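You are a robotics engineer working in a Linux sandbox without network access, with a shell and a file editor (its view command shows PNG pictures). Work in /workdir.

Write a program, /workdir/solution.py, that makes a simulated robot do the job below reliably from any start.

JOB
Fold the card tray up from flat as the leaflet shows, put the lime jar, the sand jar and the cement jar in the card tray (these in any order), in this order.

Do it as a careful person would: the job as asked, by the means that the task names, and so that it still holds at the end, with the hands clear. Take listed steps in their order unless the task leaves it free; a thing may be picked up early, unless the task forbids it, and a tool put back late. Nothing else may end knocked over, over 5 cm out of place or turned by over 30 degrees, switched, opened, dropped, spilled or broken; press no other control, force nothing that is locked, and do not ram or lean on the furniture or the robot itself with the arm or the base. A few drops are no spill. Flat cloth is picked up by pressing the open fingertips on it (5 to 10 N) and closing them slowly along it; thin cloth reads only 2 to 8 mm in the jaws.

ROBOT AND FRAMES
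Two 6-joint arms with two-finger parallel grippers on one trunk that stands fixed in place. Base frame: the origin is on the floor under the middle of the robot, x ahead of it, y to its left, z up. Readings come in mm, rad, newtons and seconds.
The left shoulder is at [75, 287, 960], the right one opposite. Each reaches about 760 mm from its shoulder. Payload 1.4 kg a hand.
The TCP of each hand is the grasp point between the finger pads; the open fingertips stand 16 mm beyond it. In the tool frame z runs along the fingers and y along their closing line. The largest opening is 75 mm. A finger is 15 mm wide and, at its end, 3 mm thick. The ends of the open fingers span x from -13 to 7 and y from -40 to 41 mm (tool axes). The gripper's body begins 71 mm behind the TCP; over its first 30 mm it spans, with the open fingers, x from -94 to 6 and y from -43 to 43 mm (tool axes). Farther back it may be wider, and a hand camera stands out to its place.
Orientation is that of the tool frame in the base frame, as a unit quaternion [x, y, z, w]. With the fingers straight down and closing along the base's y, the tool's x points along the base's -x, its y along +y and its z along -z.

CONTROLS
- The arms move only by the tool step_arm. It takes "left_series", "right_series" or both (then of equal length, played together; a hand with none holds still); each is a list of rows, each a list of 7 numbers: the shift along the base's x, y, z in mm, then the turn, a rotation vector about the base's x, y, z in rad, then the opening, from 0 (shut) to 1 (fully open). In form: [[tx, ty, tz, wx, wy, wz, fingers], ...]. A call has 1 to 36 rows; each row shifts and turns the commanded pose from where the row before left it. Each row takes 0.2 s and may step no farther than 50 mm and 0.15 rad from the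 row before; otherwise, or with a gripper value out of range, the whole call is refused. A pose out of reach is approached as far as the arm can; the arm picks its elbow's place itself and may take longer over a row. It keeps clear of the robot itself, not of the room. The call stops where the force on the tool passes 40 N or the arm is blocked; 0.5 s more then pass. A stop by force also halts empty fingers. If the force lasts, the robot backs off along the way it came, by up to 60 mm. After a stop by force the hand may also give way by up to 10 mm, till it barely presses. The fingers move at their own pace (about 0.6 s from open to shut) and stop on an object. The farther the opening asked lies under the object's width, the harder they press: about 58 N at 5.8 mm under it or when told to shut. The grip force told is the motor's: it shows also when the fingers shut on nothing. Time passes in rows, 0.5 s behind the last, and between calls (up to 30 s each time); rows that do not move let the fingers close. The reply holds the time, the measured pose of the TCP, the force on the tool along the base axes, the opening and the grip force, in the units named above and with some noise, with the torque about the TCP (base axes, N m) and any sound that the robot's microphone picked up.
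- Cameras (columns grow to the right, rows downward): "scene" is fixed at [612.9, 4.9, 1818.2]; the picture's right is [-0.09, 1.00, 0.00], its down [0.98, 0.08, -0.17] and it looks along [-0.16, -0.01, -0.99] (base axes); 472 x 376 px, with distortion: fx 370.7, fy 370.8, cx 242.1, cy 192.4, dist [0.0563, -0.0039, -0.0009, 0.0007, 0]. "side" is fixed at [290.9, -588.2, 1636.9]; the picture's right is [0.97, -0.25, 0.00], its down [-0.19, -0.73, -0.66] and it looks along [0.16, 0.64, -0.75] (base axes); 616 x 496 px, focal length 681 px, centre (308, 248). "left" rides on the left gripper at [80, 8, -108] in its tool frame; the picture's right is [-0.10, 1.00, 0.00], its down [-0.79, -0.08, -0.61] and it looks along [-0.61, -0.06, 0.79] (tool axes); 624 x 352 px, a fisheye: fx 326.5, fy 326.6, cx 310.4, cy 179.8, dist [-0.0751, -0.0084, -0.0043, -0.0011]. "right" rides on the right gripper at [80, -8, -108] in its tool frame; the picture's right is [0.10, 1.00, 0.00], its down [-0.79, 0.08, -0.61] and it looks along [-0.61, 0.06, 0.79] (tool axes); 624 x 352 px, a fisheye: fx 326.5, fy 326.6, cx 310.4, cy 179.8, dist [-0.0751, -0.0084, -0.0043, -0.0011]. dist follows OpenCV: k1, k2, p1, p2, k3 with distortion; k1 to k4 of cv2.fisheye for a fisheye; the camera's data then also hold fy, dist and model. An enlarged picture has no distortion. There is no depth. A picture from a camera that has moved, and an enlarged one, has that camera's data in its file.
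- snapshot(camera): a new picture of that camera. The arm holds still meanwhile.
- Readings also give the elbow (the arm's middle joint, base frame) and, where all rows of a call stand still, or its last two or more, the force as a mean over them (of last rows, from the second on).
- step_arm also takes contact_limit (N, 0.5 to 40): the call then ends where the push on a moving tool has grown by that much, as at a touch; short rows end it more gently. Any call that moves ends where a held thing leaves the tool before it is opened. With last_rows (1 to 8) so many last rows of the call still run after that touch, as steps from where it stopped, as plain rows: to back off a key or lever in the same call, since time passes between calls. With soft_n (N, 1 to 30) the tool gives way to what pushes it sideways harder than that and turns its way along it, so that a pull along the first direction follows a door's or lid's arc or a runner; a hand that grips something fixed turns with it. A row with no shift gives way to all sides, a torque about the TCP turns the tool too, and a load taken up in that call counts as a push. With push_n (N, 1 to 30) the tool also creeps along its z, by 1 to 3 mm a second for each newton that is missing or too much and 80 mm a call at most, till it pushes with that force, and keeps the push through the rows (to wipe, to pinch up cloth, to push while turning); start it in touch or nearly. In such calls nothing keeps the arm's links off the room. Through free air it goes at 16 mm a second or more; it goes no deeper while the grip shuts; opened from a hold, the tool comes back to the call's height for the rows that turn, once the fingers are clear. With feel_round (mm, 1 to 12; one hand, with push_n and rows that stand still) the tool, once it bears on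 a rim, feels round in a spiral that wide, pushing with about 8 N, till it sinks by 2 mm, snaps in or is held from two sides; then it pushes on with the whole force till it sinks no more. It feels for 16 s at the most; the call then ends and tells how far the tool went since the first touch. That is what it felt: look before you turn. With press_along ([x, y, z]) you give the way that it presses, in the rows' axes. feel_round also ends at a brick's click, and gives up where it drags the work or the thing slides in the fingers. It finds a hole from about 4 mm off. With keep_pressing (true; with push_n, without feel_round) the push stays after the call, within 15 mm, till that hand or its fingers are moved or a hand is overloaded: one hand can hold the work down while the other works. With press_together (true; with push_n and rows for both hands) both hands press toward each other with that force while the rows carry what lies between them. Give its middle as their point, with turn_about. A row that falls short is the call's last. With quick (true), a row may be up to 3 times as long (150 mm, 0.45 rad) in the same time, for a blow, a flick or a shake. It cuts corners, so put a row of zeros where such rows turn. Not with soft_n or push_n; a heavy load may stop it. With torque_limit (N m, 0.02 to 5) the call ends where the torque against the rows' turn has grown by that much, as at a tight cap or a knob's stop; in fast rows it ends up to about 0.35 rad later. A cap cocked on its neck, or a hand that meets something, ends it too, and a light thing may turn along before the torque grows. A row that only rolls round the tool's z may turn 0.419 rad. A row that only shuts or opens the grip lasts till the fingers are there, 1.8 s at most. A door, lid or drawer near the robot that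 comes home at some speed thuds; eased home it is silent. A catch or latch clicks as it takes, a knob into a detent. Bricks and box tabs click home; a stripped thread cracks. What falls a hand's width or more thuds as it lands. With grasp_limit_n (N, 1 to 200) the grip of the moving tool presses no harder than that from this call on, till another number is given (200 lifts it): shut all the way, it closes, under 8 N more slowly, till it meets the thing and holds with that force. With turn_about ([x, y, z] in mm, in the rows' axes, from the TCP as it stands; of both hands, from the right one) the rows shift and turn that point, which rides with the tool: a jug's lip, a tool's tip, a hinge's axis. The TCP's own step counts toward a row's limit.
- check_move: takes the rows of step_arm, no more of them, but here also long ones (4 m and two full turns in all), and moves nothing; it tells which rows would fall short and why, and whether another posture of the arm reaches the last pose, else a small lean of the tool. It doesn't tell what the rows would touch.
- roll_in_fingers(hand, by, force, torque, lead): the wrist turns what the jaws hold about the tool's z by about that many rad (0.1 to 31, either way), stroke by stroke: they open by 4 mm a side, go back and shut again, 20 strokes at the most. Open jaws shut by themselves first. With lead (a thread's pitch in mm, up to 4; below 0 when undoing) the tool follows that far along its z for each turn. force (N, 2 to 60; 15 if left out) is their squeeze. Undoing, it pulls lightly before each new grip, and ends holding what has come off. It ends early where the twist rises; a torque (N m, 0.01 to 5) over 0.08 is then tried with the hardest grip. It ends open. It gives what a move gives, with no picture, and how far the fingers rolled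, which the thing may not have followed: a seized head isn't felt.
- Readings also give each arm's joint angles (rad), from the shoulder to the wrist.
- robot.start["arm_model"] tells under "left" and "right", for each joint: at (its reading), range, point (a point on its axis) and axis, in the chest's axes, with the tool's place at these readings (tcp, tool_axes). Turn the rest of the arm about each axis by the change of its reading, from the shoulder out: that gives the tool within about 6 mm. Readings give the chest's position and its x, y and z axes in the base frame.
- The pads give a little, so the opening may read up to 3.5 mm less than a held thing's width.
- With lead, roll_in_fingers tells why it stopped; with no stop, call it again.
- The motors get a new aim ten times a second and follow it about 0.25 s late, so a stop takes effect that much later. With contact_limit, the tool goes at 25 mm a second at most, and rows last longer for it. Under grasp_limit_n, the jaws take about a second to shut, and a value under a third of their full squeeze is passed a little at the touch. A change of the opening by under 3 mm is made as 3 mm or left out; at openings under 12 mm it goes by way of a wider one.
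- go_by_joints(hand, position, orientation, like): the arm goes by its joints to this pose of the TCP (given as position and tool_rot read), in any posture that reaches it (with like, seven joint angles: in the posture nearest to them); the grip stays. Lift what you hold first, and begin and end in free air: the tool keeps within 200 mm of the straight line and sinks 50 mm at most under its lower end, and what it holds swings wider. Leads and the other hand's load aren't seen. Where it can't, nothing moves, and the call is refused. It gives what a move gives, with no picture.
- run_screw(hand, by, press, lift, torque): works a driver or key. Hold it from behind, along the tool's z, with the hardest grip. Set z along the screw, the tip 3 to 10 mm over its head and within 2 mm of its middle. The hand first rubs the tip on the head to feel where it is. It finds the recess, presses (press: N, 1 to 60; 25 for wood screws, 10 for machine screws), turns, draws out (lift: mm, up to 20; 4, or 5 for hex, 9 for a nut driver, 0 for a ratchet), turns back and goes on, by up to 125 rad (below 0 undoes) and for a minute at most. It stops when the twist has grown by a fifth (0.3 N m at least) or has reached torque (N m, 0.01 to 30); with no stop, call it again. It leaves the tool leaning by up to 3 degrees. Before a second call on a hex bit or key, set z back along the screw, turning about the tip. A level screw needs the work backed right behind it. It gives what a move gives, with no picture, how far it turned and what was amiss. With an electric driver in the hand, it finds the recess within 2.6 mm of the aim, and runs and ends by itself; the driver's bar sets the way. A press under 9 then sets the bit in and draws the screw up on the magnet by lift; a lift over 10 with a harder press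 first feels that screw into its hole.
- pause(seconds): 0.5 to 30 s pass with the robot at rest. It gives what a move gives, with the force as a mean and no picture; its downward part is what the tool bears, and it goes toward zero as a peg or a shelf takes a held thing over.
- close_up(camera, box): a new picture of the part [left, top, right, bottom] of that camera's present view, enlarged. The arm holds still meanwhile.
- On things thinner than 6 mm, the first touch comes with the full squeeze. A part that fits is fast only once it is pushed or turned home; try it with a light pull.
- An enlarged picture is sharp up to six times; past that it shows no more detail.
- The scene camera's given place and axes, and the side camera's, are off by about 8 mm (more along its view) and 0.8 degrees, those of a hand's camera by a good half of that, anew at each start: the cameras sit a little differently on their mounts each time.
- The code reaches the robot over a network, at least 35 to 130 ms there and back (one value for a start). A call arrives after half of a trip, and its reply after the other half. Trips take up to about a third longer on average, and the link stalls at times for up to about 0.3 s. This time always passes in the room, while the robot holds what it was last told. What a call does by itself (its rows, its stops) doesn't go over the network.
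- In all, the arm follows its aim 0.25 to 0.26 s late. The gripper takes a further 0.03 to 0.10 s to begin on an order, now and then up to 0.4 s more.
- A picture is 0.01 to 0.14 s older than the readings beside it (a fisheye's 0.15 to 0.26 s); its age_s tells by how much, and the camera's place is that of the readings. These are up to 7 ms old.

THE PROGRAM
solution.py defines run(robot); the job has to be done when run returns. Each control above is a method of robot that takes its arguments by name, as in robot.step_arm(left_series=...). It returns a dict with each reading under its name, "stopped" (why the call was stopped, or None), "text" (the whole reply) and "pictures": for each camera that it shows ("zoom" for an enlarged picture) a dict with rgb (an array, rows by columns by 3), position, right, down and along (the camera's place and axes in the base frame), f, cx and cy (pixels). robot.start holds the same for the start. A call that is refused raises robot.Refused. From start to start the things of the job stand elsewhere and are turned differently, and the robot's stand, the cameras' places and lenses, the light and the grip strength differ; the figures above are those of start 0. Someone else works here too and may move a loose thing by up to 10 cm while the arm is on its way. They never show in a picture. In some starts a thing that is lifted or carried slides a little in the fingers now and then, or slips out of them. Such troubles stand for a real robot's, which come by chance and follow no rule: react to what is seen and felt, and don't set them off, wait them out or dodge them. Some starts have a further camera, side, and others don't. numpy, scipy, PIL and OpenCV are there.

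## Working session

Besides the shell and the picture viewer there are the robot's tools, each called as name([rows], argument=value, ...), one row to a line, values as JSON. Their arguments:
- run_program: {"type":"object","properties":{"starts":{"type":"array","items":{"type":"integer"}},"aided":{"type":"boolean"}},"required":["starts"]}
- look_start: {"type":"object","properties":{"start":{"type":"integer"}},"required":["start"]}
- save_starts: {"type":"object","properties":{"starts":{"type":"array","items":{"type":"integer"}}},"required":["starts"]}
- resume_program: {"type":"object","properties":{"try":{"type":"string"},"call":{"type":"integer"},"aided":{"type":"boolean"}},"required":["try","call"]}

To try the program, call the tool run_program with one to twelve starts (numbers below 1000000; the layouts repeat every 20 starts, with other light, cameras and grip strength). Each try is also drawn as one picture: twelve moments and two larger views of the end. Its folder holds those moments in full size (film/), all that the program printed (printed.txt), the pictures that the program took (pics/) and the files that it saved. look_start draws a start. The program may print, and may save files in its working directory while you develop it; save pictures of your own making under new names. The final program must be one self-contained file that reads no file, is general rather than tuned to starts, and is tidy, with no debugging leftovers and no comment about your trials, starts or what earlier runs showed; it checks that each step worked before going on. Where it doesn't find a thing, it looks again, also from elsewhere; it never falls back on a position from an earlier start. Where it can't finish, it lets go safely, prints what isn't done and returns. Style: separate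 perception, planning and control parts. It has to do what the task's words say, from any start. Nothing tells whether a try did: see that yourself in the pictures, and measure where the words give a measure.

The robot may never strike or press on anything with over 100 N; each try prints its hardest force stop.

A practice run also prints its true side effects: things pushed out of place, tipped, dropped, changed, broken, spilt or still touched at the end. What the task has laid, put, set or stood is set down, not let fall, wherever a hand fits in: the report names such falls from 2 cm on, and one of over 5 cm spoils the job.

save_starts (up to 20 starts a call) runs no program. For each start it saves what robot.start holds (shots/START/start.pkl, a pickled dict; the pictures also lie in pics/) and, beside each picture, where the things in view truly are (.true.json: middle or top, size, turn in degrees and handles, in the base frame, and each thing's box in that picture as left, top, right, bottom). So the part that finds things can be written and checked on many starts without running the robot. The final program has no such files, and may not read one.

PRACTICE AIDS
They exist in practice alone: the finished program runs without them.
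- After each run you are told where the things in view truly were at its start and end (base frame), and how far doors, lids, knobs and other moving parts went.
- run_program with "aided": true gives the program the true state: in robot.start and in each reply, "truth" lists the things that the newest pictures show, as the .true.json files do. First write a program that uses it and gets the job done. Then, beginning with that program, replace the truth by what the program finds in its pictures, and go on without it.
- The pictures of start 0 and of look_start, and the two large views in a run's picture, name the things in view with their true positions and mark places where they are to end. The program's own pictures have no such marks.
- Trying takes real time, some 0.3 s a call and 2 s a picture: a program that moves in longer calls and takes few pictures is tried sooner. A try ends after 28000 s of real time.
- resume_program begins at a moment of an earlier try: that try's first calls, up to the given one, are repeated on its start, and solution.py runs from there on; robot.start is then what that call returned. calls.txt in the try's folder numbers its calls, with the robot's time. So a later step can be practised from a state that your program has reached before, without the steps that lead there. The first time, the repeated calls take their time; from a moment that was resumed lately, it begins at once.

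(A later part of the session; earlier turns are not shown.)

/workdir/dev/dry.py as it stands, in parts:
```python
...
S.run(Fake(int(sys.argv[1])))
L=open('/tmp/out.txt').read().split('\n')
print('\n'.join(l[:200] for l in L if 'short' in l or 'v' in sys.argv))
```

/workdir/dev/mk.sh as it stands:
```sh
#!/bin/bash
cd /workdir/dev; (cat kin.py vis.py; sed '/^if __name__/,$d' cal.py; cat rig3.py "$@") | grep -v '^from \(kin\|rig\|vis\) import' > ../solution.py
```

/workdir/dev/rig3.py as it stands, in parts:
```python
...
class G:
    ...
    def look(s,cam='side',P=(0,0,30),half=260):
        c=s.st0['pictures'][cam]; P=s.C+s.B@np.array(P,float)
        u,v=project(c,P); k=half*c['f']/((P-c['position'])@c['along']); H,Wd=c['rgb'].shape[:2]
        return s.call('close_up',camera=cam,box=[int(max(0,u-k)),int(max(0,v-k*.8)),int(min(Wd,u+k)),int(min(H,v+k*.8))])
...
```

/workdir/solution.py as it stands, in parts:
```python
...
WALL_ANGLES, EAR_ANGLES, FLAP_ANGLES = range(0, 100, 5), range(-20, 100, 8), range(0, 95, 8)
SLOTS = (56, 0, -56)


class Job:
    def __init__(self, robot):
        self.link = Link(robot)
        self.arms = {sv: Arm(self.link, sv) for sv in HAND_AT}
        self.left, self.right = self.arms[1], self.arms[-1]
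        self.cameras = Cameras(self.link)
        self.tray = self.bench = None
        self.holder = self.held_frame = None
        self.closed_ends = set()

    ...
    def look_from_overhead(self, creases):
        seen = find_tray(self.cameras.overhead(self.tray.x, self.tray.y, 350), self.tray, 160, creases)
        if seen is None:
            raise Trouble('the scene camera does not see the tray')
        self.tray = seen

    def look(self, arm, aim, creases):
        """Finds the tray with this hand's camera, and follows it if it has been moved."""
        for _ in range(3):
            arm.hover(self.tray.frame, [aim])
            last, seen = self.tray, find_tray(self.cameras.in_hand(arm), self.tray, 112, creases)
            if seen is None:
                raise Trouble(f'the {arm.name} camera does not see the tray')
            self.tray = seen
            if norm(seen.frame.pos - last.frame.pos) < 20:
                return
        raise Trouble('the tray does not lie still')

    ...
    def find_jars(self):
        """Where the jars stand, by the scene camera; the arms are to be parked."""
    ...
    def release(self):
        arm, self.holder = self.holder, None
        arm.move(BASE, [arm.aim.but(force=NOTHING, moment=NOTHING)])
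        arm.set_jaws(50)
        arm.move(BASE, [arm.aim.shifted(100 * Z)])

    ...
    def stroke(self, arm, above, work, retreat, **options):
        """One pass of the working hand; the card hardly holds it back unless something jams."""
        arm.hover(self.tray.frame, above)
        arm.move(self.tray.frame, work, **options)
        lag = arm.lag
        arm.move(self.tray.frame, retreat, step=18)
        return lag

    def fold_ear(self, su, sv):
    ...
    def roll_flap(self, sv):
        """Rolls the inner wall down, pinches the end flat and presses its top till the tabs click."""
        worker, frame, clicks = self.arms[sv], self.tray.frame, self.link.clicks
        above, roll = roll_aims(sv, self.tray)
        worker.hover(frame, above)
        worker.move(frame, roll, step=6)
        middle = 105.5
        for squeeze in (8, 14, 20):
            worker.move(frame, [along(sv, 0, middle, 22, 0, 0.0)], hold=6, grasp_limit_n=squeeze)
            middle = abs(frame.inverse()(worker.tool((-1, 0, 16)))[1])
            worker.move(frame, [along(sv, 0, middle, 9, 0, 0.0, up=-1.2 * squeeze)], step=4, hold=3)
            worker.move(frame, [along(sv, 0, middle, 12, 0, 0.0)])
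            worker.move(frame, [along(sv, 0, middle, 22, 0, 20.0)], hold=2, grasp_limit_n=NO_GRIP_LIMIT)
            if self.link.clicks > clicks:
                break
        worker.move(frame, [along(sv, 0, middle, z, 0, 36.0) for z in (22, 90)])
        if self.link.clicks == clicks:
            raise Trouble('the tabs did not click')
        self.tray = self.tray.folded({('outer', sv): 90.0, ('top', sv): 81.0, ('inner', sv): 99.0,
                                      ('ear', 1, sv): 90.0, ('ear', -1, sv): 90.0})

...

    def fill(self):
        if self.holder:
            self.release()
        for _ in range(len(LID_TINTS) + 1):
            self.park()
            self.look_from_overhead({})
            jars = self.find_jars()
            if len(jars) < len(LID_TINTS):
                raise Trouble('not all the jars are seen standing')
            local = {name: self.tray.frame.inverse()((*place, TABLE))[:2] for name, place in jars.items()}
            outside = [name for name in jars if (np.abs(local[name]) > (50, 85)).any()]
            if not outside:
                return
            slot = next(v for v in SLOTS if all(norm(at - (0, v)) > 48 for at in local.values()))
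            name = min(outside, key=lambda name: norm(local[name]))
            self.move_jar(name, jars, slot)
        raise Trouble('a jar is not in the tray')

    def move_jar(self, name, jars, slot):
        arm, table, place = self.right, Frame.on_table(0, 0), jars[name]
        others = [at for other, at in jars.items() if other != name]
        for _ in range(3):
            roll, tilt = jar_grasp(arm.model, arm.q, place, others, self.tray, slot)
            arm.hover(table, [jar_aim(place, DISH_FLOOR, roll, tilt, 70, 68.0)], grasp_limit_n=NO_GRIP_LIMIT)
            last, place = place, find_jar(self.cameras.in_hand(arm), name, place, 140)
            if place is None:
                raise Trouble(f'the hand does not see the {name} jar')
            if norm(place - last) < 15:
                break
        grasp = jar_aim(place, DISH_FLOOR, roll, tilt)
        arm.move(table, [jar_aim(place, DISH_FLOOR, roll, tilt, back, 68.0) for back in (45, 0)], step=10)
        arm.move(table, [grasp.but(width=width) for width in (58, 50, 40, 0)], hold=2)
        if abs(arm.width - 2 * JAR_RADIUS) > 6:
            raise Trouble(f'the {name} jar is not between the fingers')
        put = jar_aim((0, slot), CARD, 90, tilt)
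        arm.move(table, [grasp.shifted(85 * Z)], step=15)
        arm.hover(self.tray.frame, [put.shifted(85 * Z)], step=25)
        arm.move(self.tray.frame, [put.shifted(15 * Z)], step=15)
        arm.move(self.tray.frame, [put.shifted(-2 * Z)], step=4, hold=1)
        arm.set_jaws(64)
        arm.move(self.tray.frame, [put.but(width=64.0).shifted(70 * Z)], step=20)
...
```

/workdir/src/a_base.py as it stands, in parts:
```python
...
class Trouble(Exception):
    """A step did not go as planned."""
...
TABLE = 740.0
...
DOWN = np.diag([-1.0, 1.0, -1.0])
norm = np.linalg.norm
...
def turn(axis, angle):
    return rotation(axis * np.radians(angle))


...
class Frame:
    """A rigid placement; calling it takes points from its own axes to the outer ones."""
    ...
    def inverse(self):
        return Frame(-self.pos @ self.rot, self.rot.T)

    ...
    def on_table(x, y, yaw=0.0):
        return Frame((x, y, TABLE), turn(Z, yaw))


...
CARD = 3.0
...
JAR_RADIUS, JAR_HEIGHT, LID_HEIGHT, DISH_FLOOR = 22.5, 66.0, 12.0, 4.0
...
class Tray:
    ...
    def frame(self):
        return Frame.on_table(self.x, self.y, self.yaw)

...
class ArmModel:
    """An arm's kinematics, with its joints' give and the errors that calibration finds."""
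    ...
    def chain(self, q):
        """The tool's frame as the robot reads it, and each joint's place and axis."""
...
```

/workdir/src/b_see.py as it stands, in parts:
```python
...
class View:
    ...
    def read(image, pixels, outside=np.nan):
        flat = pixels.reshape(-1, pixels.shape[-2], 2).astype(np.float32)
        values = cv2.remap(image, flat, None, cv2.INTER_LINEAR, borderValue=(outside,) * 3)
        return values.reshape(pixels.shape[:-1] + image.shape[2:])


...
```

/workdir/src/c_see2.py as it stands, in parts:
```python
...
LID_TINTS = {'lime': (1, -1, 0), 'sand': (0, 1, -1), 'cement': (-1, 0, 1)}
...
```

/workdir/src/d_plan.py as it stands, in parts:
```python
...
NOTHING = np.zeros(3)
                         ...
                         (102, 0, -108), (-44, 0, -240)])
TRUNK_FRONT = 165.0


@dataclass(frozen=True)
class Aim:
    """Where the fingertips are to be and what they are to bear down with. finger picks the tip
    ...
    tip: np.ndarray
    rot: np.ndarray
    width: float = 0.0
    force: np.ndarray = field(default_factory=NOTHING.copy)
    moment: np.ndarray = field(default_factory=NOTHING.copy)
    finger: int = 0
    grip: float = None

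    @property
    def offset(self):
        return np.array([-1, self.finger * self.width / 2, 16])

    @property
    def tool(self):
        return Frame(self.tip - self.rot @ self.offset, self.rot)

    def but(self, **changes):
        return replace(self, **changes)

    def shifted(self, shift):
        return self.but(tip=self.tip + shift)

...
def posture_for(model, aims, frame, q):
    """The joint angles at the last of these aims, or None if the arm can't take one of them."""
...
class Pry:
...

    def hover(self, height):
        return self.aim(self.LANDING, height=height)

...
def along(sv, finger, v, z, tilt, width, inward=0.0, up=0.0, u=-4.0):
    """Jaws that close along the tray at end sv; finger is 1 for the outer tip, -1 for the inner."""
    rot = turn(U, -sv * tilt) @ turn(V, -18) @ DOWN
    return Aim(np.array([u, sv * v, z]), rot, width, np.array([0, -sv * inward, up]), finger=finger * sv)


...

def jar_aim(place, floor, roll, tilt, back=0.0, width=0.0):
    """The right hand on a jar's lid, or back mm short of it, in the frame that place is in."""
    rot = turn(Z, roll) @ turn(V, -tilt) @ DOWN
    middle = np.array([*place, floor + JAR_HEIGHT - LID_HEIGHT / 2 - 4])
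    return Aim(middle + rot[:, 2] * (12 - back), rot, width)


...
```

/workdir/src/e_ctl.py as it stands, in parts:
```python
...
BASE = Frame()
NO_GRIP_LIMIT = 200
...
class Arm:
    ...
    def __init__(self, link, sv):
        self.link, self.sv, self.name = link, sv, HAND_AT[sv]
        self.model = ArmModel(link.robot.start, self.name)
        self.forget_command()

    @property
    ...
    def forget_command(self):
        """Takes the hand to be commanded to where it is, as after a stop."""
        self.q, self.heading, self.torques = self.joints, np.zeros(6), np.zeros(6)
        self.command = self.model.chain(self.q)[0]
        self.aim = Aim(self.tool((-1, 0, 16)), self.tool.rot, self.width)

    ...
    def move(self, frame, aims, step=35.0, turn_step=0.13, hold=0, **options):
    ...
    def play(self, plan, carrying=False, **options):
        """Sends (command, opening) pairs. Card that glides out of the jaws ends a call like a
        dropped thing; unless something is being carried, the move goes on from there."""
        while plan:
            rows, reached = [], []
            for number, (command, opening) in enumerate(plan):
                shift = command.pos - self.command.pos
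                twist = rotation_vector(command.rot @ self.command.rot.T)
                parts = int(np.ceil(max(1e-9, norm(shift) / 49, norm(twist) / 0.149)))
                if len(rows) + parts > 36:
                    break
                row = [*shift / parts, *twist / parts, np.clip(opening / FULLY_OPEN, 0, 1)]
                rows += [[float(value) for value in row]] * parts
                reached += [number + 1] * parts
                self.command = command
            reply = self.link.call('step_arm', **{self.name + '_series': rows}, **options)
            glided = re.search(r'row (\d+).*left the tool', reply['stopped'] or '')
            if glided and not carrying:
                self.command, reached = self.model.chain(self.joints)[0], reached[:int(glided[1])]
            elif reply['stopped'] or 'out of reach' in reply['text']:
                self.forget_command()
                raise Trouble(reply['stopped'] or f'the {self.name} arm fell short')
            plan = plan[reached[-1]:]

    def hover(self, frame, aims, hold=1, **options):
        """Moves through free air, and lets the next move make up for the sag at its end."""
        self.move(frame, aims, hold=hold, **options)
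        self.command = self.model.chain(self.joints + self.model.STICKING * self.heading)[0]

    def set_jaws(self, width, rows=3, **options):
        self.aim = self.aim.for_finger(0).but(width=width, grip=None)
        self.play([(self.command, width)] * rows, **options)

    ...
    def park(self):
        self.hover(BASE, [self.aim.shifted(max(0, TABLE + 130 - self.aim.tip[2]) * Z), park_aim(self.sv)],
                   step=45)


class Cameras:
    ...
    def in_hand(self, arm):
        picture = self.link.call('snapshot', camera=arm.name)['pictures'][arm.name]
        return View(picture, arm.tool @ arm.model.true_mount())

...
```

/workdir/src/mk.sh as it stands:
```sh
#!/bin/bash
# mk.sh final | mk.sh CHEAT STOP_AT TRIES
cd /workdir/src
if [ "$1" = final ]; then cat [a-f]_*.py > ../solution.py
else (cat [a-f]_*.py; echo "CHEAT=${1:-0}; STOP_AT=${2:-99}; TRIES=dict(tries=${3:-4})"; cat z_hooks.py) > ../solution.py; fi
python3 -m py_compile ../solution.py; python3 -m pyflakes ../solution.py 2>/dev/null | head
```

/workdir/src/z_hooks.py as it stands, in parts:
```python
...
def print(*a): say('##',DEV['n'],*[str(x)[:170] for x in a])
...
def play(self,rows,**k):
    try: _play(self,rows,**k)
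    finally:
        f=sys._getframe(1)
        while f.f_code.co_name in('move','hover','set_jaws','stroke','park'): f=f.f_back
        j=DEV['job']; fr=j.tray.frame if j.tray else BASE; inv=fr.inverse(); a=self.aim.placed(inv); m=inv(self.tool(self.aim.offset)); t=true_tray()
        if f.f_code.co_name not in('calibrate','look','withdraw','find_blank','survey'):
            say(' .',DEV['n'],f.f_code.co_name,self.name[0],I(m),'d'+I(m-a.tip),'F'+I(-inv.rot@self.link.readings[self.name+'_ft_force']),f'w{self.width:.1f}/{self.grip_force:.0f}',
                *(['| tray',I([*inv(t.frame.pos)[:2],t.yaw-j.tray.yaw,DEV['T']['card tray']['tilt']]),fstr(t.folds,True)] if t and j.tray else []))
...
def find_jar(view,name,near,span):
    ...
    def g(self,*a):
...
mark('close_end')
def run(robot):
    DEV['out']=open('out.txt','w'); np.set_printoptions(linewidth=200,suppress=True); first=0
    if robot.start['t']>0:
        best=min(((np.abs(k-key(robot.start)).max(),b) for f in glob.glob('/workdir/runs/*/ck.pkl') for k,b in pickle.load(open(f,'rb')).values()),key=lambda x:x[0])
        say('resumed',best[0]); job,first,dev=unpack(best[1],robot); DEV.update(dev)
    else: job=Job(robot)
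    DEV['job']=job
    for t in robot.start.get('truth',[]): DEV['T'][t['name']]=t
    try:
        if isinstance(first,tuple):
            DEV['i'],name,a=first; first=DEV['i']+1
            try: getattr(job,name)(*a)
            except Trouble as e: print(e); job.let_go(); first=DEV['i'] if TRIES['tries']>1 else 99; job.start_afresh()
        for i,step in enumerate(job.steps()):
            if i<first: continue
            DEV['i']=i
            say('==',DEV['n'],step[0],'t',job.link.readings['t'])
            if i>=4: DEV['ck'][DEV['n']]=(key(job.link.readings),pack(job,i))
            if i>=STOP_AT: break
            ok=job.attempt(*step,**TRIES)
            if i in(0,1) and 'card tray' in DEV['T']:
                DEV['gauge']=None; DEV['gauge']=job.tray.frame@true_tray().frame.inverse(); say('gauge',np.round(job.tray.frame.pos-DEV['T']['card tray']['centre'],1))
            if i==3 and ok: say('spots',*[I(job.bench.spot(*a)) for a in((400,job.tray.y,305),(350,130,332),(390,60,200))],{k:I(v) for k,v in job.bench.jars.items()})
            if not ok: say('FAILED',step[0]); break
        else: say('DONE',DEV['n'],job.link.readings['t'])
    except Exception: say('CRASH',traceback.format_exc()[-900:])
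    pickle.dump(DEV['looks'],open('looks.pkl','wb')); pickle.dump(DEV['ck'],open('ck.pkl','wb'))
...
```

View /workdir/runs/062_start8/film.png

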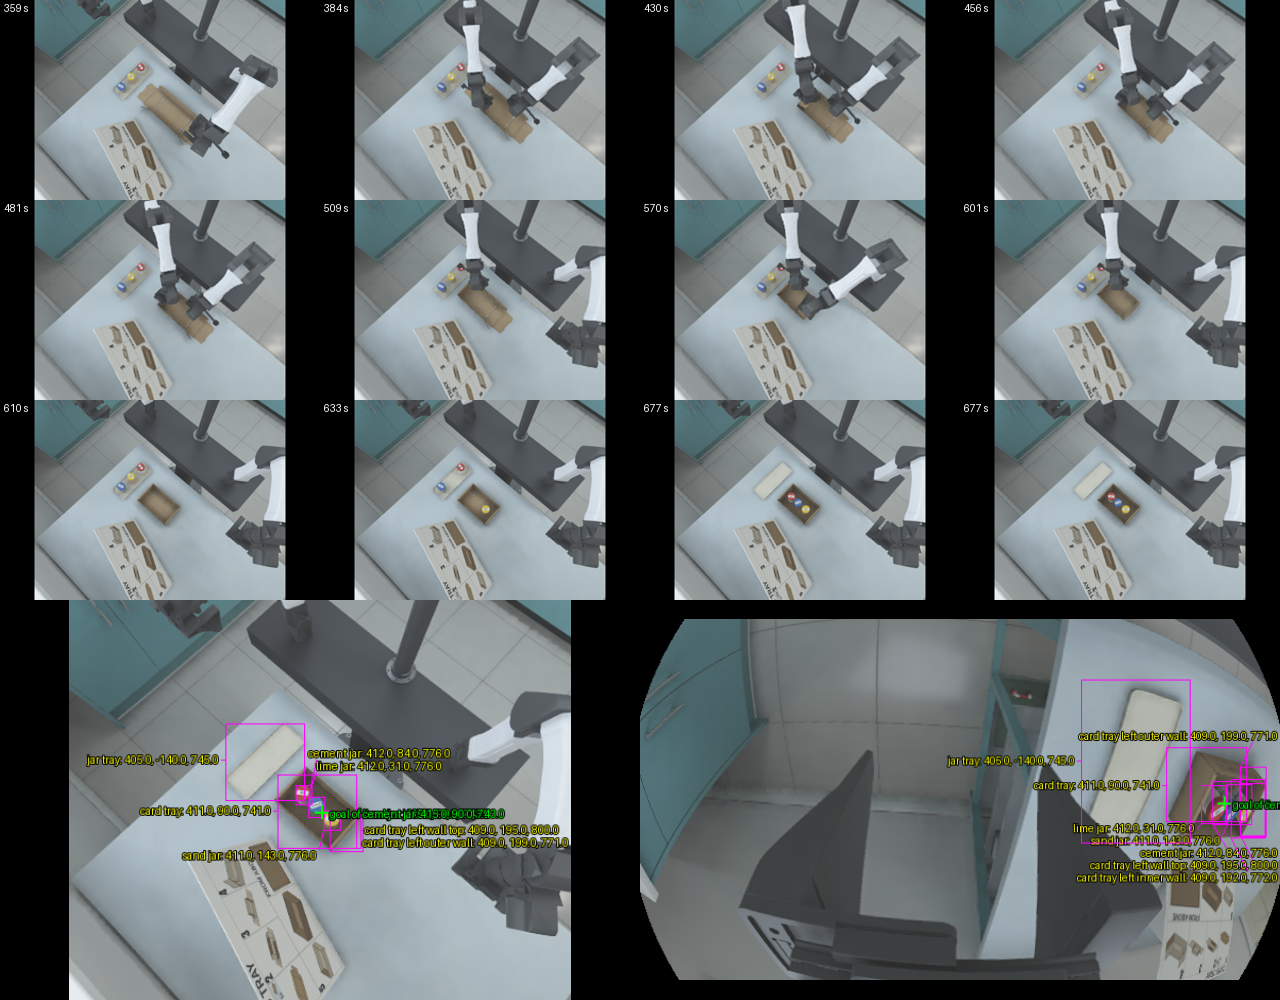

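```bash
cd /workdir; python3 - <<'E'
s=open('src/e_ctl.py').read()
s=s.replace("""        self.model = ArmModel(link.robot.start, self.name)
        self.forget_command()
""","""        self.model, self.other = ArmModel(link.robot.start, self.name), None
        self.forget_command()
""")
s=s.replace("""            glided = re.search(r'row (\\d+).*left the tool', reply['stopped'] or '')
            if glided and not carrying:
                self.command, reached = self.model.chain(self.joints)[0], reached[:int(glided[1])]
            elif""","""            glided = re.search(r'row (\\d+).*left the tool', reply['stopped'] or '')
            if reply['stopped']:
                for arm in (self, self.other):
                    arm.command = arm.model.chain(arm.joints)[0]
            if glided and not carrying:
                reached = reached[:int(glided[1])]
                self.other.press_again()
            elif""")
s=s.replace("""    def hover(self,""","""    def press_again(self):
        \"\"\"A stop of either hand takes both commands back to where the hands are.\"\"\"
        aim, self.aim = self.aim, self.aim.but(force=NOTHING)
        if aim.force.any():
            self.move(BASE, [aim])

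    def hover(self,""")
s=s.replace("""    def hover(self, frame, aims, hold=1, **options):
        \"\"\"Moves through free air, and lets the next move make up for the sag at its end.\"\"\"
        self.move(frame, aims, hold=hold, **options)
""","""    def hover(self, frame, aims, hold=1, **options):
        \"\"\"Moves through free air, and lets the next move make up for the sag at its end.\"\"\"
        self.move(frame, aims, hold=hold, **options)
""")
open('src/e_ctl.py','w').write(s)

s=open('src/f_job.py').read()
s=s.replace("""        self.cameras = Cameras(self.link)
""","""        self.left.other, self.right.other = self.right, self.left
        self.cameras = Cameras(self.link)
""")
s=s.replace("SLOTS = (56, 0, -56)\n","")
s=s.replace("""    def look(self, arm, aim, creases):""","    def look(self, arm, aim, creases, **options):").replace("            arm.hover(self.tray.frame, [aim])\n","            arm.hover(self.tray.frame, [aim], **options)\n")
s=s.replace("""        \"\"\"One pass of the working hand; the card hardly holds it back unless something jams.\"\"\"
""","").replace("        lag = arm.lag\n","").replace("        return lag\n","")
a=s.index("        middle = 105.5\n"); b=s.index("        if self.link.clicks == clicks:")
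s=s[:a]+'''        middle = 105.5
        for squeeze in (7, 7, 11, 15):
            worker.move(frame, [along(sv, 0, middle, 18, 0, 0.0)], hold=7, grasp_limit_n=22)
            middle = abs(frame.inverse()(worker.tool((-1, 0, 16)))[1])
            worker.set_jaws(0, grasp_limit_n=squeeze)
            worker.move(frame, [along(sv, 0, middle, 10, 0, 0.0, up=-1.4 * squeeze)], step=4, hold=3)
            worker.move(frame, [along(sv, 0, middle, 12, 0, 0.0)])
            if self.link.clicks > clicks:
                break
            worker.move(frame, [along(sv, 0, middle, 20, 0, 18.0)], hold=2)
        worker.move(frame, [along(sv, 0, middle, z, 0, 36.0) for z in (15, 15, 90)], grasp_limit_n=NO_GRIP_LIMIT)
'''+s[b:]
a=s.index("    def fill(self):"); b=s.index("def run(robot):")
s=s[:a]+'''    def fill(self):
        if self.holder:
            self.release()
        for _ in range(len(LID_TINTS) + 1):
            self.park()
            self.look_from_overhead({})
            jars = self.find_jars()
            local = {name: self.tray.frame.inverse()((*place, TABLE))[:2] for name, place in jars.items()}
            outside = [name for name in jars if (np.abs(local[name]) > (50, 85)).any()]
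            if not outside:
                break
            name = min(outside, key=lambda name: norm(local[name]))
            self.move_jar(name, jars, free_slot(local.values()))
        if outside or len(jars) < len(LID_TINTS):
            raise Trouble('not all the jars are seen standing in the tray')

    def move_jar(self, name, jars, slot):
        arm = self.right
        grasp, tilt = self.take_jar(name, jars, slot)
        put = jar_aim(slot, CARD, 90, tilt).holding
        try:
            arm.move(TABLE_TOP, [grasp.shifted(CARRYING * Z)], step=15, carrying=True)
            self.look(arm, put.shifted(CARRYING * Z), {}, step=25, carrying=True)
            self.set_jar_down(self.tray.frame, put)
        except Trouble:
            if arm.holds_jar:
                arm.move(BASE, [arm.aim.holding.shifted((TABLE + grasp.tip[2] + CARRYING - arm.aim.tip[2]) * Z)])
                self.set_jar_down(TABLE_TOP, grasp)
            raise

    def take_jar(self, name, jars, slot):
        """Closes in on the jar by the hand's camera and shuts on it; gives the grasp and its tilt."""
        arm, place, nearing = self.right, jars[name], [75, 28]
        others = [at for other, at in jars.items() if other != name]
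        for _ in range(5):
            if len(nearing) == 2:
                roll, tilt = jar_grasp(arm.model, arm.q, place, others, self.tray, slot)
            aim = jar_aim(place, DISH_FLOOR, roll, tilt, nearing.pop(0))
            arm.hover(TABLE_TOP, [aim], grasp_limit_n=NO_GRIP_LIMIT)
            last, place = place, find_jar(self.cameras.in_hand(arm), name, place, 140)
            if place is None:
                raise Trouble(f'the hand does not see the {name} jar')
            if norm(place - last) > (15 if nearing else 6):
                arm.move(TABLE_TOP, [jar_aim(last, DISH_FLOOR, roll, tilt, 75)])
                nearing = [75, 28]
            elif not nearing:
                break
        else:
            raise Trouble(f'the {name} jar does not stand still')
        grasp = jar_aim(place, DISH_FLOOR, roll, tilt)
        arm.move(TABLE_TOP, [jar_aim(place, DISH_FLOOR, roll, tilt, 28), grasp], step=10)
        arm.move(TABLE_TOP, [grasp.but(width=width) for width in (58, 50, 40)] + [grasp.holding], hold=2)
        if not arm.holds_jar:
            raise Trouble(f'the {name} jar is not between the fingers')
        return grasp.holding, tilt

    def set_jar_down(self, frame, aim):
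        arm = self.right
        arm.hover(frame, [aim.shifted(CARRYING * Z)], step=25, carrying=True)
        arm.move(frame, [aim.shifted(18 * Z)], step=15, carrying=True)
        arm.move(frame, [aim.shifted(-3 * Z)], step=4, hold=1, carrying=True)
        arm.set_jaws(64)
        arm.move(frame, [aim.but(width=64.0, grip=None).shifted(70 * Z)], step=20)


'''+s[b:]
open('src/f_job.py','w').write(s)

s=open('src/e_ctl.py').read()
s=s.replace("""    @property
    def lag(self):
        return norm(self.tool.pos - self.aim.tool.pos)
""","""    @property
    def holds_jar(self):
        return abs(self.width - 2 * JAR_RADIUS) < 7 and self.grip_force > 8
""")
open('src/e_ctl.py','w').write(s)

s=open('src/d_plan.py').read()
s=s.replace("""    def but(self, **changes):""","""    @property
    def holding(self):
        return self.but(grip=0.0)

    def but(self, **changes):""")
s=s.replace("TRUNK_FRONT = 165.0\n","TRUNK_FRONT = 165.0\nTABLE_TOP = Frame.on_table(0, 0)\nCARRYING = 85.0\n")
a=s.index("def jar_aim(")
s=s[:a]+'''def free_slot(taken):
    """The place in the tray for the next jar, the farthest from the right hand first."""
    slots = [(-6, 50), (16, 0), (-6, -50)] + list(product((-22, 28, 3), range(60, -61, -10)))
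    for slot in slots:
        if all(norm(at - slot) > 2 * JAR_RADIUS + 4 for at in taken):
            return slot
    raise Trouble('there is no room for the jar')


def jar_aim(place, floor, roll, tilt, back=0.0):
    """Open jaws round a jar's shoulder, or back mm short of it, in the frame that place is in."""
    rot = turn(Z, roll) @ turn(V, -tilt) @ DOWN
    middle = np.array([*place, floor + JAR_HEIGHT - LID_HEIGHT])
    return Aim(middle + rot[:, 2] * (12 - back), rot, 68.0)


def jar_grasp(model, q, place, others, tray, slot):
    """The roll and tilt of a grasp that clears the other jars and can reach into the slot."""
    def clears(roll):
        offsets = [turn(Z, -roll)[:2, :2] @ (other - place) for other in others]
        return all(norm(np.maximum(0, (abs(a - 8) - 26, abs(abs(b) - 38) - 7))) > JAR_RADIUS + 4
                   for a, b in offsets)

    for tilt, roll in product((15, 0, 28, 38), (45, 90, 0, 68, 22, -25, -50, -80)):
        grasp, put = jar_aim(place, DISH_FLOOR, roll, tilt), jar_aim(slot, CARD, 90, tilt)
        take = [jar_aim(place, DISH_FLOOR, roll, tilt, 75), grasp, grasp.shifted(CARRYING * Z)]
        if (clears(roll) and posture_for(model, take, TABLE_TOP, q) is not None
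                and posture_for(model, [put.shifted(CARRYING * Z), put], tray.frame, q) is not None):
            return roll, tilt
    raise Trouble('no grasp reaches this jar')


'''
s=s.replace("take = [jar_aim(place, DISH_FLOOR, roll, tilt, 75)","take = [jar_aim(place, DISH_FLOOR, roll, tilt, 75)")
open('src/d_plan.py','w').write(s)
s=open('src/f_job.py').read().replace("[75, 28]","[75, 36]").replace("roll, tilt, 28), grasp]","roll, tilt, 36), grasp]"); open('src/f_job.py','w').write(s)

s=open('src/z_hooks.py').read()
s=s.replace("'stroke','park')","'stroke','park','press_again','play')").replace("'find_blank','survey')","'find_blank','survey','fill')")
open('src/z_hooks.py','w').write(s)
E
cat > dev/o.sh <<'E'
#!/bin/bash
# o.sh RUN : events, stops, and looks that were off
for d in /workdir/runs/$1*; do echo "-- $(basename $d)"; python3 - $d <<'P'
import sys,re
o=[]
for l in open(sys.argv[1]+'/out.txt'):
    l=l.rstrip()
    if l.startswith('=='): w=l.split(); o.append(f'[{w[1]} {w[-4]} {w[-3]}]')
    elif l.startswith('L') :
        m=re.match(r'L (\d+) (\S+) ?(.*?) ?\| err \[(.*?)\] ?(.*)',l)
        if not m: 
            if 'None' in l: o.append('\n'+l[:150]+'\n')
            continue
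        if m[2]=='None': o.append('\n'+l[:150]+'\n'); continue
        e=[float(x) for x in m[4].split()]; g=dict(x.split('=') for x in m[3].split()); t=dict(x.split('=') for x in m[5].split())
        bad=[f"{k}={g.get(k,0)}/{t.get(k,0)}" for k in {*g,*t} if not t.get(k,'0').endswith('?') and abs(int(g.get(k,0))-int(t.get(k,0)))>(4 if k in'FB' else 14)]
        if max(map(abs,e[:2]))>5.5 or abs(e[2])>1.5 or bad: o.append(f'L{m[1]} {e} {" ".join(bad)};')
    elif l.startswith('  ! STOP'): o.append('STOP'+l.split()[2]+(' glide' if 'left the' in l else ' blocked' if 'block' in l else ' force' if 'force' in l else l[12:80])+';')
    elif l.startswith('  !'): o.append(l[3:60]+';')
    elif l.startswith('J'):
        m=re.search(r'\] \[(.*)\]',l)
        if 'None' in l or m and max(abs(float(x)) for x in m[1].split())>5: o.append(l+';')
    elif l.startswith('##'): o.append('\n'+l[:110]+'\n')
    elif l.startswith(('spots','DONE','FAILED')): o.append(l.split('{')[0])
    elif not l.startswith((' .','cal','gauge','=','resumed')): o.append('\n'+l)
print(' '.join(o).replace('\n \n','\n'))
P
done
E
bash src/mk.sh 0 99 3
```

```text
(no output)
```

run_program(starts=[0,7,11], aided=true)

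```text
start 0: the program ran to its end; ended at 120 s after 93 calls; force stops 16, the hardest at 40 N; side effects: none; picture: runs/063_start0/film.png
truly, at the start (base frame, mm): card tray middle [418.0, 129.0, 741.0], turned -87.0 degrees; lime jar middle [477.0, -167.0, 777.0], turned -102.0 degrees; card tray inside top [422.0, 129.0, 743.0], turned -87.0 degrees; sand jar middle [557.0, -183.0, 777.0], turned -102.0 degrees; cement jar middle [637.0, -199.0, 777.0], turned -102.0 degrees; card tray front wall middle [322.0, 124.0, 741.0], turned to 0.0 degrees (shut 90.0, open 0.0); card tray right front ear middle [331.0, -11.0, 741.0], turned to 0.0 degrees (shut 90.0, open 0.0); card tray left front ear middle [317.0, 258.0, 741.0], turned to 0.0 degrees (shut 90.0, open 0.0); card tray right outer wall middle [425.0, -9.0, 741.0], turned to 0.0 degrees (shut 90.0, open 0.0); card tray left outer wall middle [411.0, 266.0, 741.0], turned to 0.0 degrees (shut 90.0, open 0.0); card tray right wall top middle [427.0, -41.0, 741.0], turned to 0.0 degrees (shut 90.0, open 0.0); card tray left wall top middle [409.0, 298.0, 741.0], turned to 0.0 degrees (shut 90.0, open 0.0); card tray right inner wall middle [428.0, -73.0, 741.0], turned to 0.0 degrees (shut 90.0, open 0.0); card tray back wall middle [514.0, 133.0, 741.0], turned to 0.0 degrees (shut 90.0, open 0.0); card tray left inner wall middle [408.0, 330.0, 741.0], turned to 0.0 degrees (shut 90.0, open 0.0); card tray right back ear middle [519.0, -1.0, 741.0], turned to 0.0 degrees (shut 90.0, open 0.0)
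truly, at the end (base frame, mm): card tray middle [421.0, 129.0, 741.0], turned -87.0 degrees; lime jar middle [477.0, -167.0, 777.0], turned -102.0 degrees; card tray inside top [425.0, 129.0, 743.0], turned -87.0 degrees; sand jar middle [557.0, -183.0, 777.0], turned -102.0 degrees; cement jar middle [637.0, -199.0, 777.0], turned -102.0 degrees; card tray back wall middle [516.0, 134.0, 742.0], turned to 0.0 degrees (shut 90.0, open 0.0); card tray right back ear middle [522.0, -1.0, 742.0], turned to 0.1 degrees (shut 90.0, open 0.0); card tray left back ear middle [508.0, 268.0, 742.0], turned to 0.1 degrees (shut 90.0, open 0.0); card tray right outer wall middle [428.0, -9.0, 741.0], turned to -0.0 degrees (shut 90.0, open 0.0); card tray right wall top middle [429.0, -41.0, 741.0], turned to -0.0 degrees (shut 90.0, open 0.0); card tray left outer wall middle [413.0, 266.0, 742.0], turned to 0.1 degrees (shut 90.0, open 0.0); card tray right inner wall middle [431.0, -73.0, 741.0], turned to -0.0 degrees (shut 90.0, open 0.0); card tray front wall middle [325.0, 124.0, 741.0], turned to -0.0 degrees (shut 90.0, open 0.0); card tray left wall top middle [412.0, 298.0, 742.0], turned to -0.0 degrees (shut 90.0, open 0.0); card tray right front ear middle [333.0, -11.0, 741.0], turned to -0.0 degrees (shut 90.0, open 0.0); card tray left inner wall middle [410.0, 330.0, 742.0], turned to -0.0 degrees (shut 90.0, open 0.0)
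truly, parts that move: card tray front wall turns from 90 (shut) to 0 (open) degrees: 0 at the start, 0 to 0 on the way, -0 at the end; card tray right front ear turns from 90 (shut) to 0 (open) degrees: 0 at the start, 0 to 0 on the way, -0 at the end; card tray left front ear turns from 90 (shut) to 0 (open) degrees: 0 at the start, 0 to 0 on the way, 0 at the end; card tray right outer wall turns from 90 (shut) to 0 (open) degrees: 0 at the start, 0 to 0 on the way, -0 at the end; card tray left outer wall turns from 90 (shut) to 0 (open) degrees: 0 at the start, 0 to 0.1 on the way, 0.1 at the end; card tray right wall top turns from 90 (shut) to 0 (open) degrees: 0 at the start, 0 to 0 on the way, -0 at the end; card tray left wall top turns from 90 (shut) to 0 (open) degrees: 0 at the start, 0 to 0 on the way, -0 at the end; card tray right inner wall turns from 90 (shut) to 0 (open) degrees: 0 at the start, 0 to 0 on the way, -0 at the end

start 7: the program ran to its end; ended at 622 s after 340 calls; force stops 0; side effects: none; picture: runs/063_start7/film.png
truly, at the start (base frame, mm): card tray middle [303.0, 123.0, 741.0], turned -94.0 degrees; lime jar middle [248.0, -192.0, 777.0], turned -91.0 degrees; card tray inside top [307.0, 123.0, 743.0], turned -94.0 degrees; sand jar middle [330.0, -194.0, 777.0], turned -91.0 degrees; cement jar middle [412.0, -196.0, 777.0], turned -91.0 degrees; jar tray middle [330.0, -194.0, 745.0], turned -91.0 degrees; card tray back wall middle [399.0, 117.0, 741.0], turned to 0.0 degrees (shut 90.0, open 0.0); card tray right outer wall middle [294.0, -14.0, 741.0], turned to 0.0 degrees (shut 90.0, open 0.0); card tray right back ear middle [389.0, -17.0, 741.0], turned to 0.0 degrees (shut 90.0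, open 0.0); card tray right wall top middle [292.0, -46.0, 741.0], turned to 0.0 degrees (shut 90.0, open 0.0); card tray front wall middle [208.0, 129.0, 741.0], turned to 0.0 degrees (shut 90.0, open 0.0); card tray right inner wall middle [290.0, -78.0, 741.0], turned to 0.0 degrees (shut 90.0, open 0.0); card tray right front ear middle [201.0, -5.0, 741.0], turned to 0.0 degrees (shut 90.0, open 0.0); card tray left outer wall middle [312.0, 261.0, 741.0], turned to 0.0 degrees (shut 90.0, open 0.0); card tray left back ear middle [406.0, 252.0, 741.0], turned to 0.0 degrees (shut 90.0, open 0.0); card tray left wall top middle [314.0, 293.0, 741.0], turned to 0.0 degrees (shut 90.0, open 0.0)
truly, at the end (base frame, mm): card tray middle [395.0, 63.0, 741.0], turned -90.0 degrees; lime jar middle [248.0, -192.0, 777.0], turned -91.0 degrees; card tray inside top [399.0, 63.0, 743.0], turned -90.0 degrees; sand jar middle [324.0, -196.0, 777.0], turned -92.0 degrees; cement jar middle [386.0, 109.0, 776.0], turned -44.0 degrees; jar tray middle [330.0, -194.0, 745.0], turned -91.0 degrees; card tray right wall top middle [395.0, -43.0, 800.0], turned to 80.1 degrees (shut 90.0, open 0.0); card tray right outer wall middle [395.0, -46.0, 771.0], turned to 89.6 degrees (shut 90.0, open 0.0); card tray right inner wall middle [395.0, -39.0, 772.0], turned to 99.0 degrees (shut 90.0, open 0.0); card tray right back ear middle [432.0, -42.0, 770.0], turned to 89.6 degrees (shut 90.0, open 0.0); card tray front wall middle [328.0, 62.0, 771.0], turned to 89.7 degrees (shut 90.0, open 0.0); card tray back wall middle [462.0, 63.0, 771.0], turned to 89.2 degrees (shut 90.0, open 0.0); card tray left wall top middle [394.0, 168.0, 800.0], turned to 79.9 degrees (shut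 90.0, open 0.0); card tray left front ear middle [357.0, 168.0, 769.0], turned to 89.6 degrees (shut 90.0, open 0.0); card tray left inner wall middle [394.0, 164.0, 772.0], turned to 99.3 degrees (shut 90.0, open 0.0); card tray left outer wall middle [394.0, 171.0, 771.0], turned to 89.6 degrees (shut 90.0, open 0.0)
truly, parts that move: card tray back wall turns from 90 (shut) to 0 (open) degrees: 0 at the start, 0 to 153.3 on the way, 89.2 at the end; card tray right outer wall turns from 90 (shut) to 0 (open) degrees: 0 at the start, 0 to 91.5 on the way, 89.6 at the end; card tray right back ear turns from 90 (shut) to 0 (open) degrees: 0 at the start, -45.5 to 140.9 on the way, 89.6 at the end; card tray right wall top turns from 90 (shut) to 0 (open) degrees: 0 at the start, 0 to 89.6 on the way, 80.1 at the end; card tray front wall turns from 90 (shut) to 0 (open) degrees: 0 at the start, 0 to 125.4 on the way, 89.7 at the end; card tray right inner wall turns from 90 (shut) to 0 (open) degrees: 0 at the start, 0 to 109.9 on the way, 99 at the end; card tray right front ear turns from 90 (shut) to 0 (open) degrees: 0 at the start, 0 to 146.3 on the way, 89.6 at the end; card tray left outer wall turns from 90 (shut) to 0 (open) degrees: 0 at the start, -0.1 to 90.4 on the way, 89.6 at the end

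start 11: the program ran to its end; ended at 110 s after 80 calls; force stops 0; side effects: none; picture: runs/063_start11/film.png
truly, at the start (base frame, mm): card tray middle [465.0, 130.0, 741.0], turned -90.0 degrees; lime jar middle [606.0, -122.0, 777.0], turned -166.0 degrees; card tray inside top [469.0, 130.0, 743.0], turned -90.0 degrees; sand jar middle [626.0, -201.0, 777.0], turned -166.0 degrees; cement jar middle [646.0, -280.0, 777.0], turned -166.0 degrees; card tray front wall middle [369.0, 130.0, 741.0], turned to 0.0 degrees (shut 90.0, open 0.0); card tray right front ear middle [371.0, -5.0, 741.0], turned to 0.0 degrees (shut 90.0, open 0.0); card tray right outer wall middle [465.0, -8.0, 741.0], turned to 0.0 degrees (shut 90.0, open 0.0); card tray right wall top middle [465.0, -40.0, 741.0], turned to 0.0 degrees (shut 90.0, open 0.0); card tray left front ear middle [371.0, 265.0, 741.0], turned to 0.0 degrees (shut 90.0, open 0.0); card tray right inner wall middle [465.0, -72.0, 741.0], turned to 0.0 degrees (shut 90.0, open 0.0); card tray left outer wall middle [465.0, 268.0, 741.0], turned to 0.0 degrees (shut 90.0, open 0.0); card tray back wall middle [561.0, 130.0, 741.0], turned to 0.0 degrees (shut 90.0, open 0.0); card tray right back ear middle [559.0, -5.0, 741.0], turned to 0.0 degrees (shut 90.0, open 0.0); card tray left wall top middle [465.0, 300.0, 741.0], turned to 0.0 degrees (shut 90.0, open 0.0); card tray left inner wall middle [465.0, 332.0, 741.0], turned to 0.0 degrees (shut 90.0, open 0.0)
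truly, at the end (base frame, mm): card tray middle [420.0, 126.0, 741.0], turned -91.0 degrees; lime jar middle [606.0, -122.0, 777.0], turned -166.0 degrees; card tray inside top [424.0, 126.0, 743.0], turned -91.0 degrees; sand jar middle [626.0, -201.0, 777.0], turned -166.0 degrees; cement jar middle [646.0, -280.0, 777.0], turned -166.0 degrees; card tray left inner wall middle [424.0, 327.0, 742.0], turned to 0.0 degrees (shut 90.0, open 0.0); card tray left front ear middle [328.0, 262.0, 742.0], turned to 0.0 degrees (shut 90.0, open 0.0); card tray left wall top middle [423.0, 295.0, 742.0], turned to 0.0 degrees (shut 90.0, open 0.0); card tray left outer wall middle [423.0, 263.0, 741.0], turned to 0.0 degrees (shut 90.0, open 0.0); card tray left back ear middle [517.0, 258.0, 742.0], turned to 0.0 degrees (shut 90.0, open 0.0); card tray front wall middle [324.0, 128.0, 742.0], turned to 0.1 degrees (shut 90.0, open 0.0)
truly, parts that move: card tray front wall turns from 90 (shut) to 0 (open) degrees: 0 at the start, 0 to 0.1 on the way, 0.1 at the end; card tray right front ear turns from 90 (shut) to 0 (open) degrees: 0 at the start, 0 to 0 on the way, 0 at the end; card tray right outer wall turns from 90 (shut) to 0 (open) degrees: 0 at the start, 0 to 0 on the way, 0 at the end; card tray right wall top turns from 90 (shut) to 0 (open) degrees: 0 at the start, 0 to 0 on the way, -0 at the end; card tray left front ear turns from 90 (shut) to 0 (open) degrees: 0 at the start, 0 to 0 on the way, 0 at the end; card tray right inner wall turns from 90 (shut) to 0 (open) degrees: 0 at the start, 0 to 0 on the way, 0 at the end; card tray left outer wall turns from 90 (shut) to 0 (open) degrees: 0 at the start, 0 to 0 on the way, 0 at the end; card tray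 back wall turns from 90 (shut) to 0 (open) degrees: 0 at the start, 0 to 0 on the way, 0 at the end
```

```bash
cd /workdir; dev/o.sh 063
```

```text
-- 063_start0
[0 the blank] [4 left arm] [30 right arm] [56 the table] spots [400,134] [357,161] [390,60]  [61 back wall] L63 [13.6, -12.1, -0.4] ; 
## 68 fold up the back wall: the left arm does not reach that far
  72 left hand out of reach, approached as far as the arm ; 
## 73 fold up the back wall: the left arm does not reach that far
  75 left hand out of reach, approached as far as the arm ; STOP75 force;  76 left hand out of reach, approached as far as the arm ; STOP76 force;  77 left hand out of reach, approached as far as the arm ; STOP77 force;  78 left hand out of reach, approached as far as the arm ; STOP78 force;  79 left hand out of reach, approached as far as the arm ; STOP79 force;  80 left hand out of reach, approached as far as the arm ; STOP80 force;  81 left hand out of reach, approached as far as the arm ; STOP81 force;  82 left hand out of reach, approached as far as the arm ; STOP82 force; 
## 83 fold up the back wall: the left arm does not reach that far
  85 left hand out of reach, approached as far as the arm ; STOP85 force;  86 left hand out of reach, approached as far as the arm ; STOP86 force;  87 left hand out of reach, approached as far as the arm ; STOP87 force;  88 left hand out of reach, approached as far as the arm ; STOP88 force;  89 left hand out of reach, approached as far as the arm ; STOP89 force;  90 left hand out of reach, approached as far as the arm ; STOP90 force;  91 left hand out of reach, approached as far as the arm ; STOP91 force;  92 left hand out of reach, approached as far as the arm ; STOP92 force; FAILED fold up the back wall
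-- 063_start11
[0 the blank] [4 left arm] [30 right arm] [56 the table] spots [411,135] [411,130] [411,60]  [61 back wall] 
## 66 fold up the back wall: the left arm does not reach that far
## 74 fold up the back wall: the left arm does not reach that far
## 78 fold up the back wall: the left arm does not reach that far
 FAILED fold up the back wall
-- 063_start7
[0 the blank] [4 left arm] [30 right arm] [56 the table] spots [400,124] [350,138] [390,60]  [61 back wall] L63 [2.6, 0.5, -0.4] B=17/0; [106 front wall] [149 right end] STOP186 glide; STOP188 glide;  207 heard: click, click; [210 left end] STOP248 glide;  263 heard: click, click; [266 the tray] L271 [0.7, -2.3, -0.1] rt=65/80; J 276 cement None; 
## 276 put the jars in the tray: the hand does not see the cement jar
 L300 [0.5, -2.7, -0.1] rt=65/80; L310 [-4.3, 66.7, 0.0] rt=65/80; 
## 316 put the jars in the tray: the right arm does not reach that far
L 332 None | err [393,64,0] F=90 B=89 rfe=90? rbe=90 ro=90 rt=80 ri=99 lfe=90 lbe=90 lo=90 lt=80 li=99
## 338 put the jars in the tray: the right camera does not see the tray
 FAILED put the jars in the tray
```

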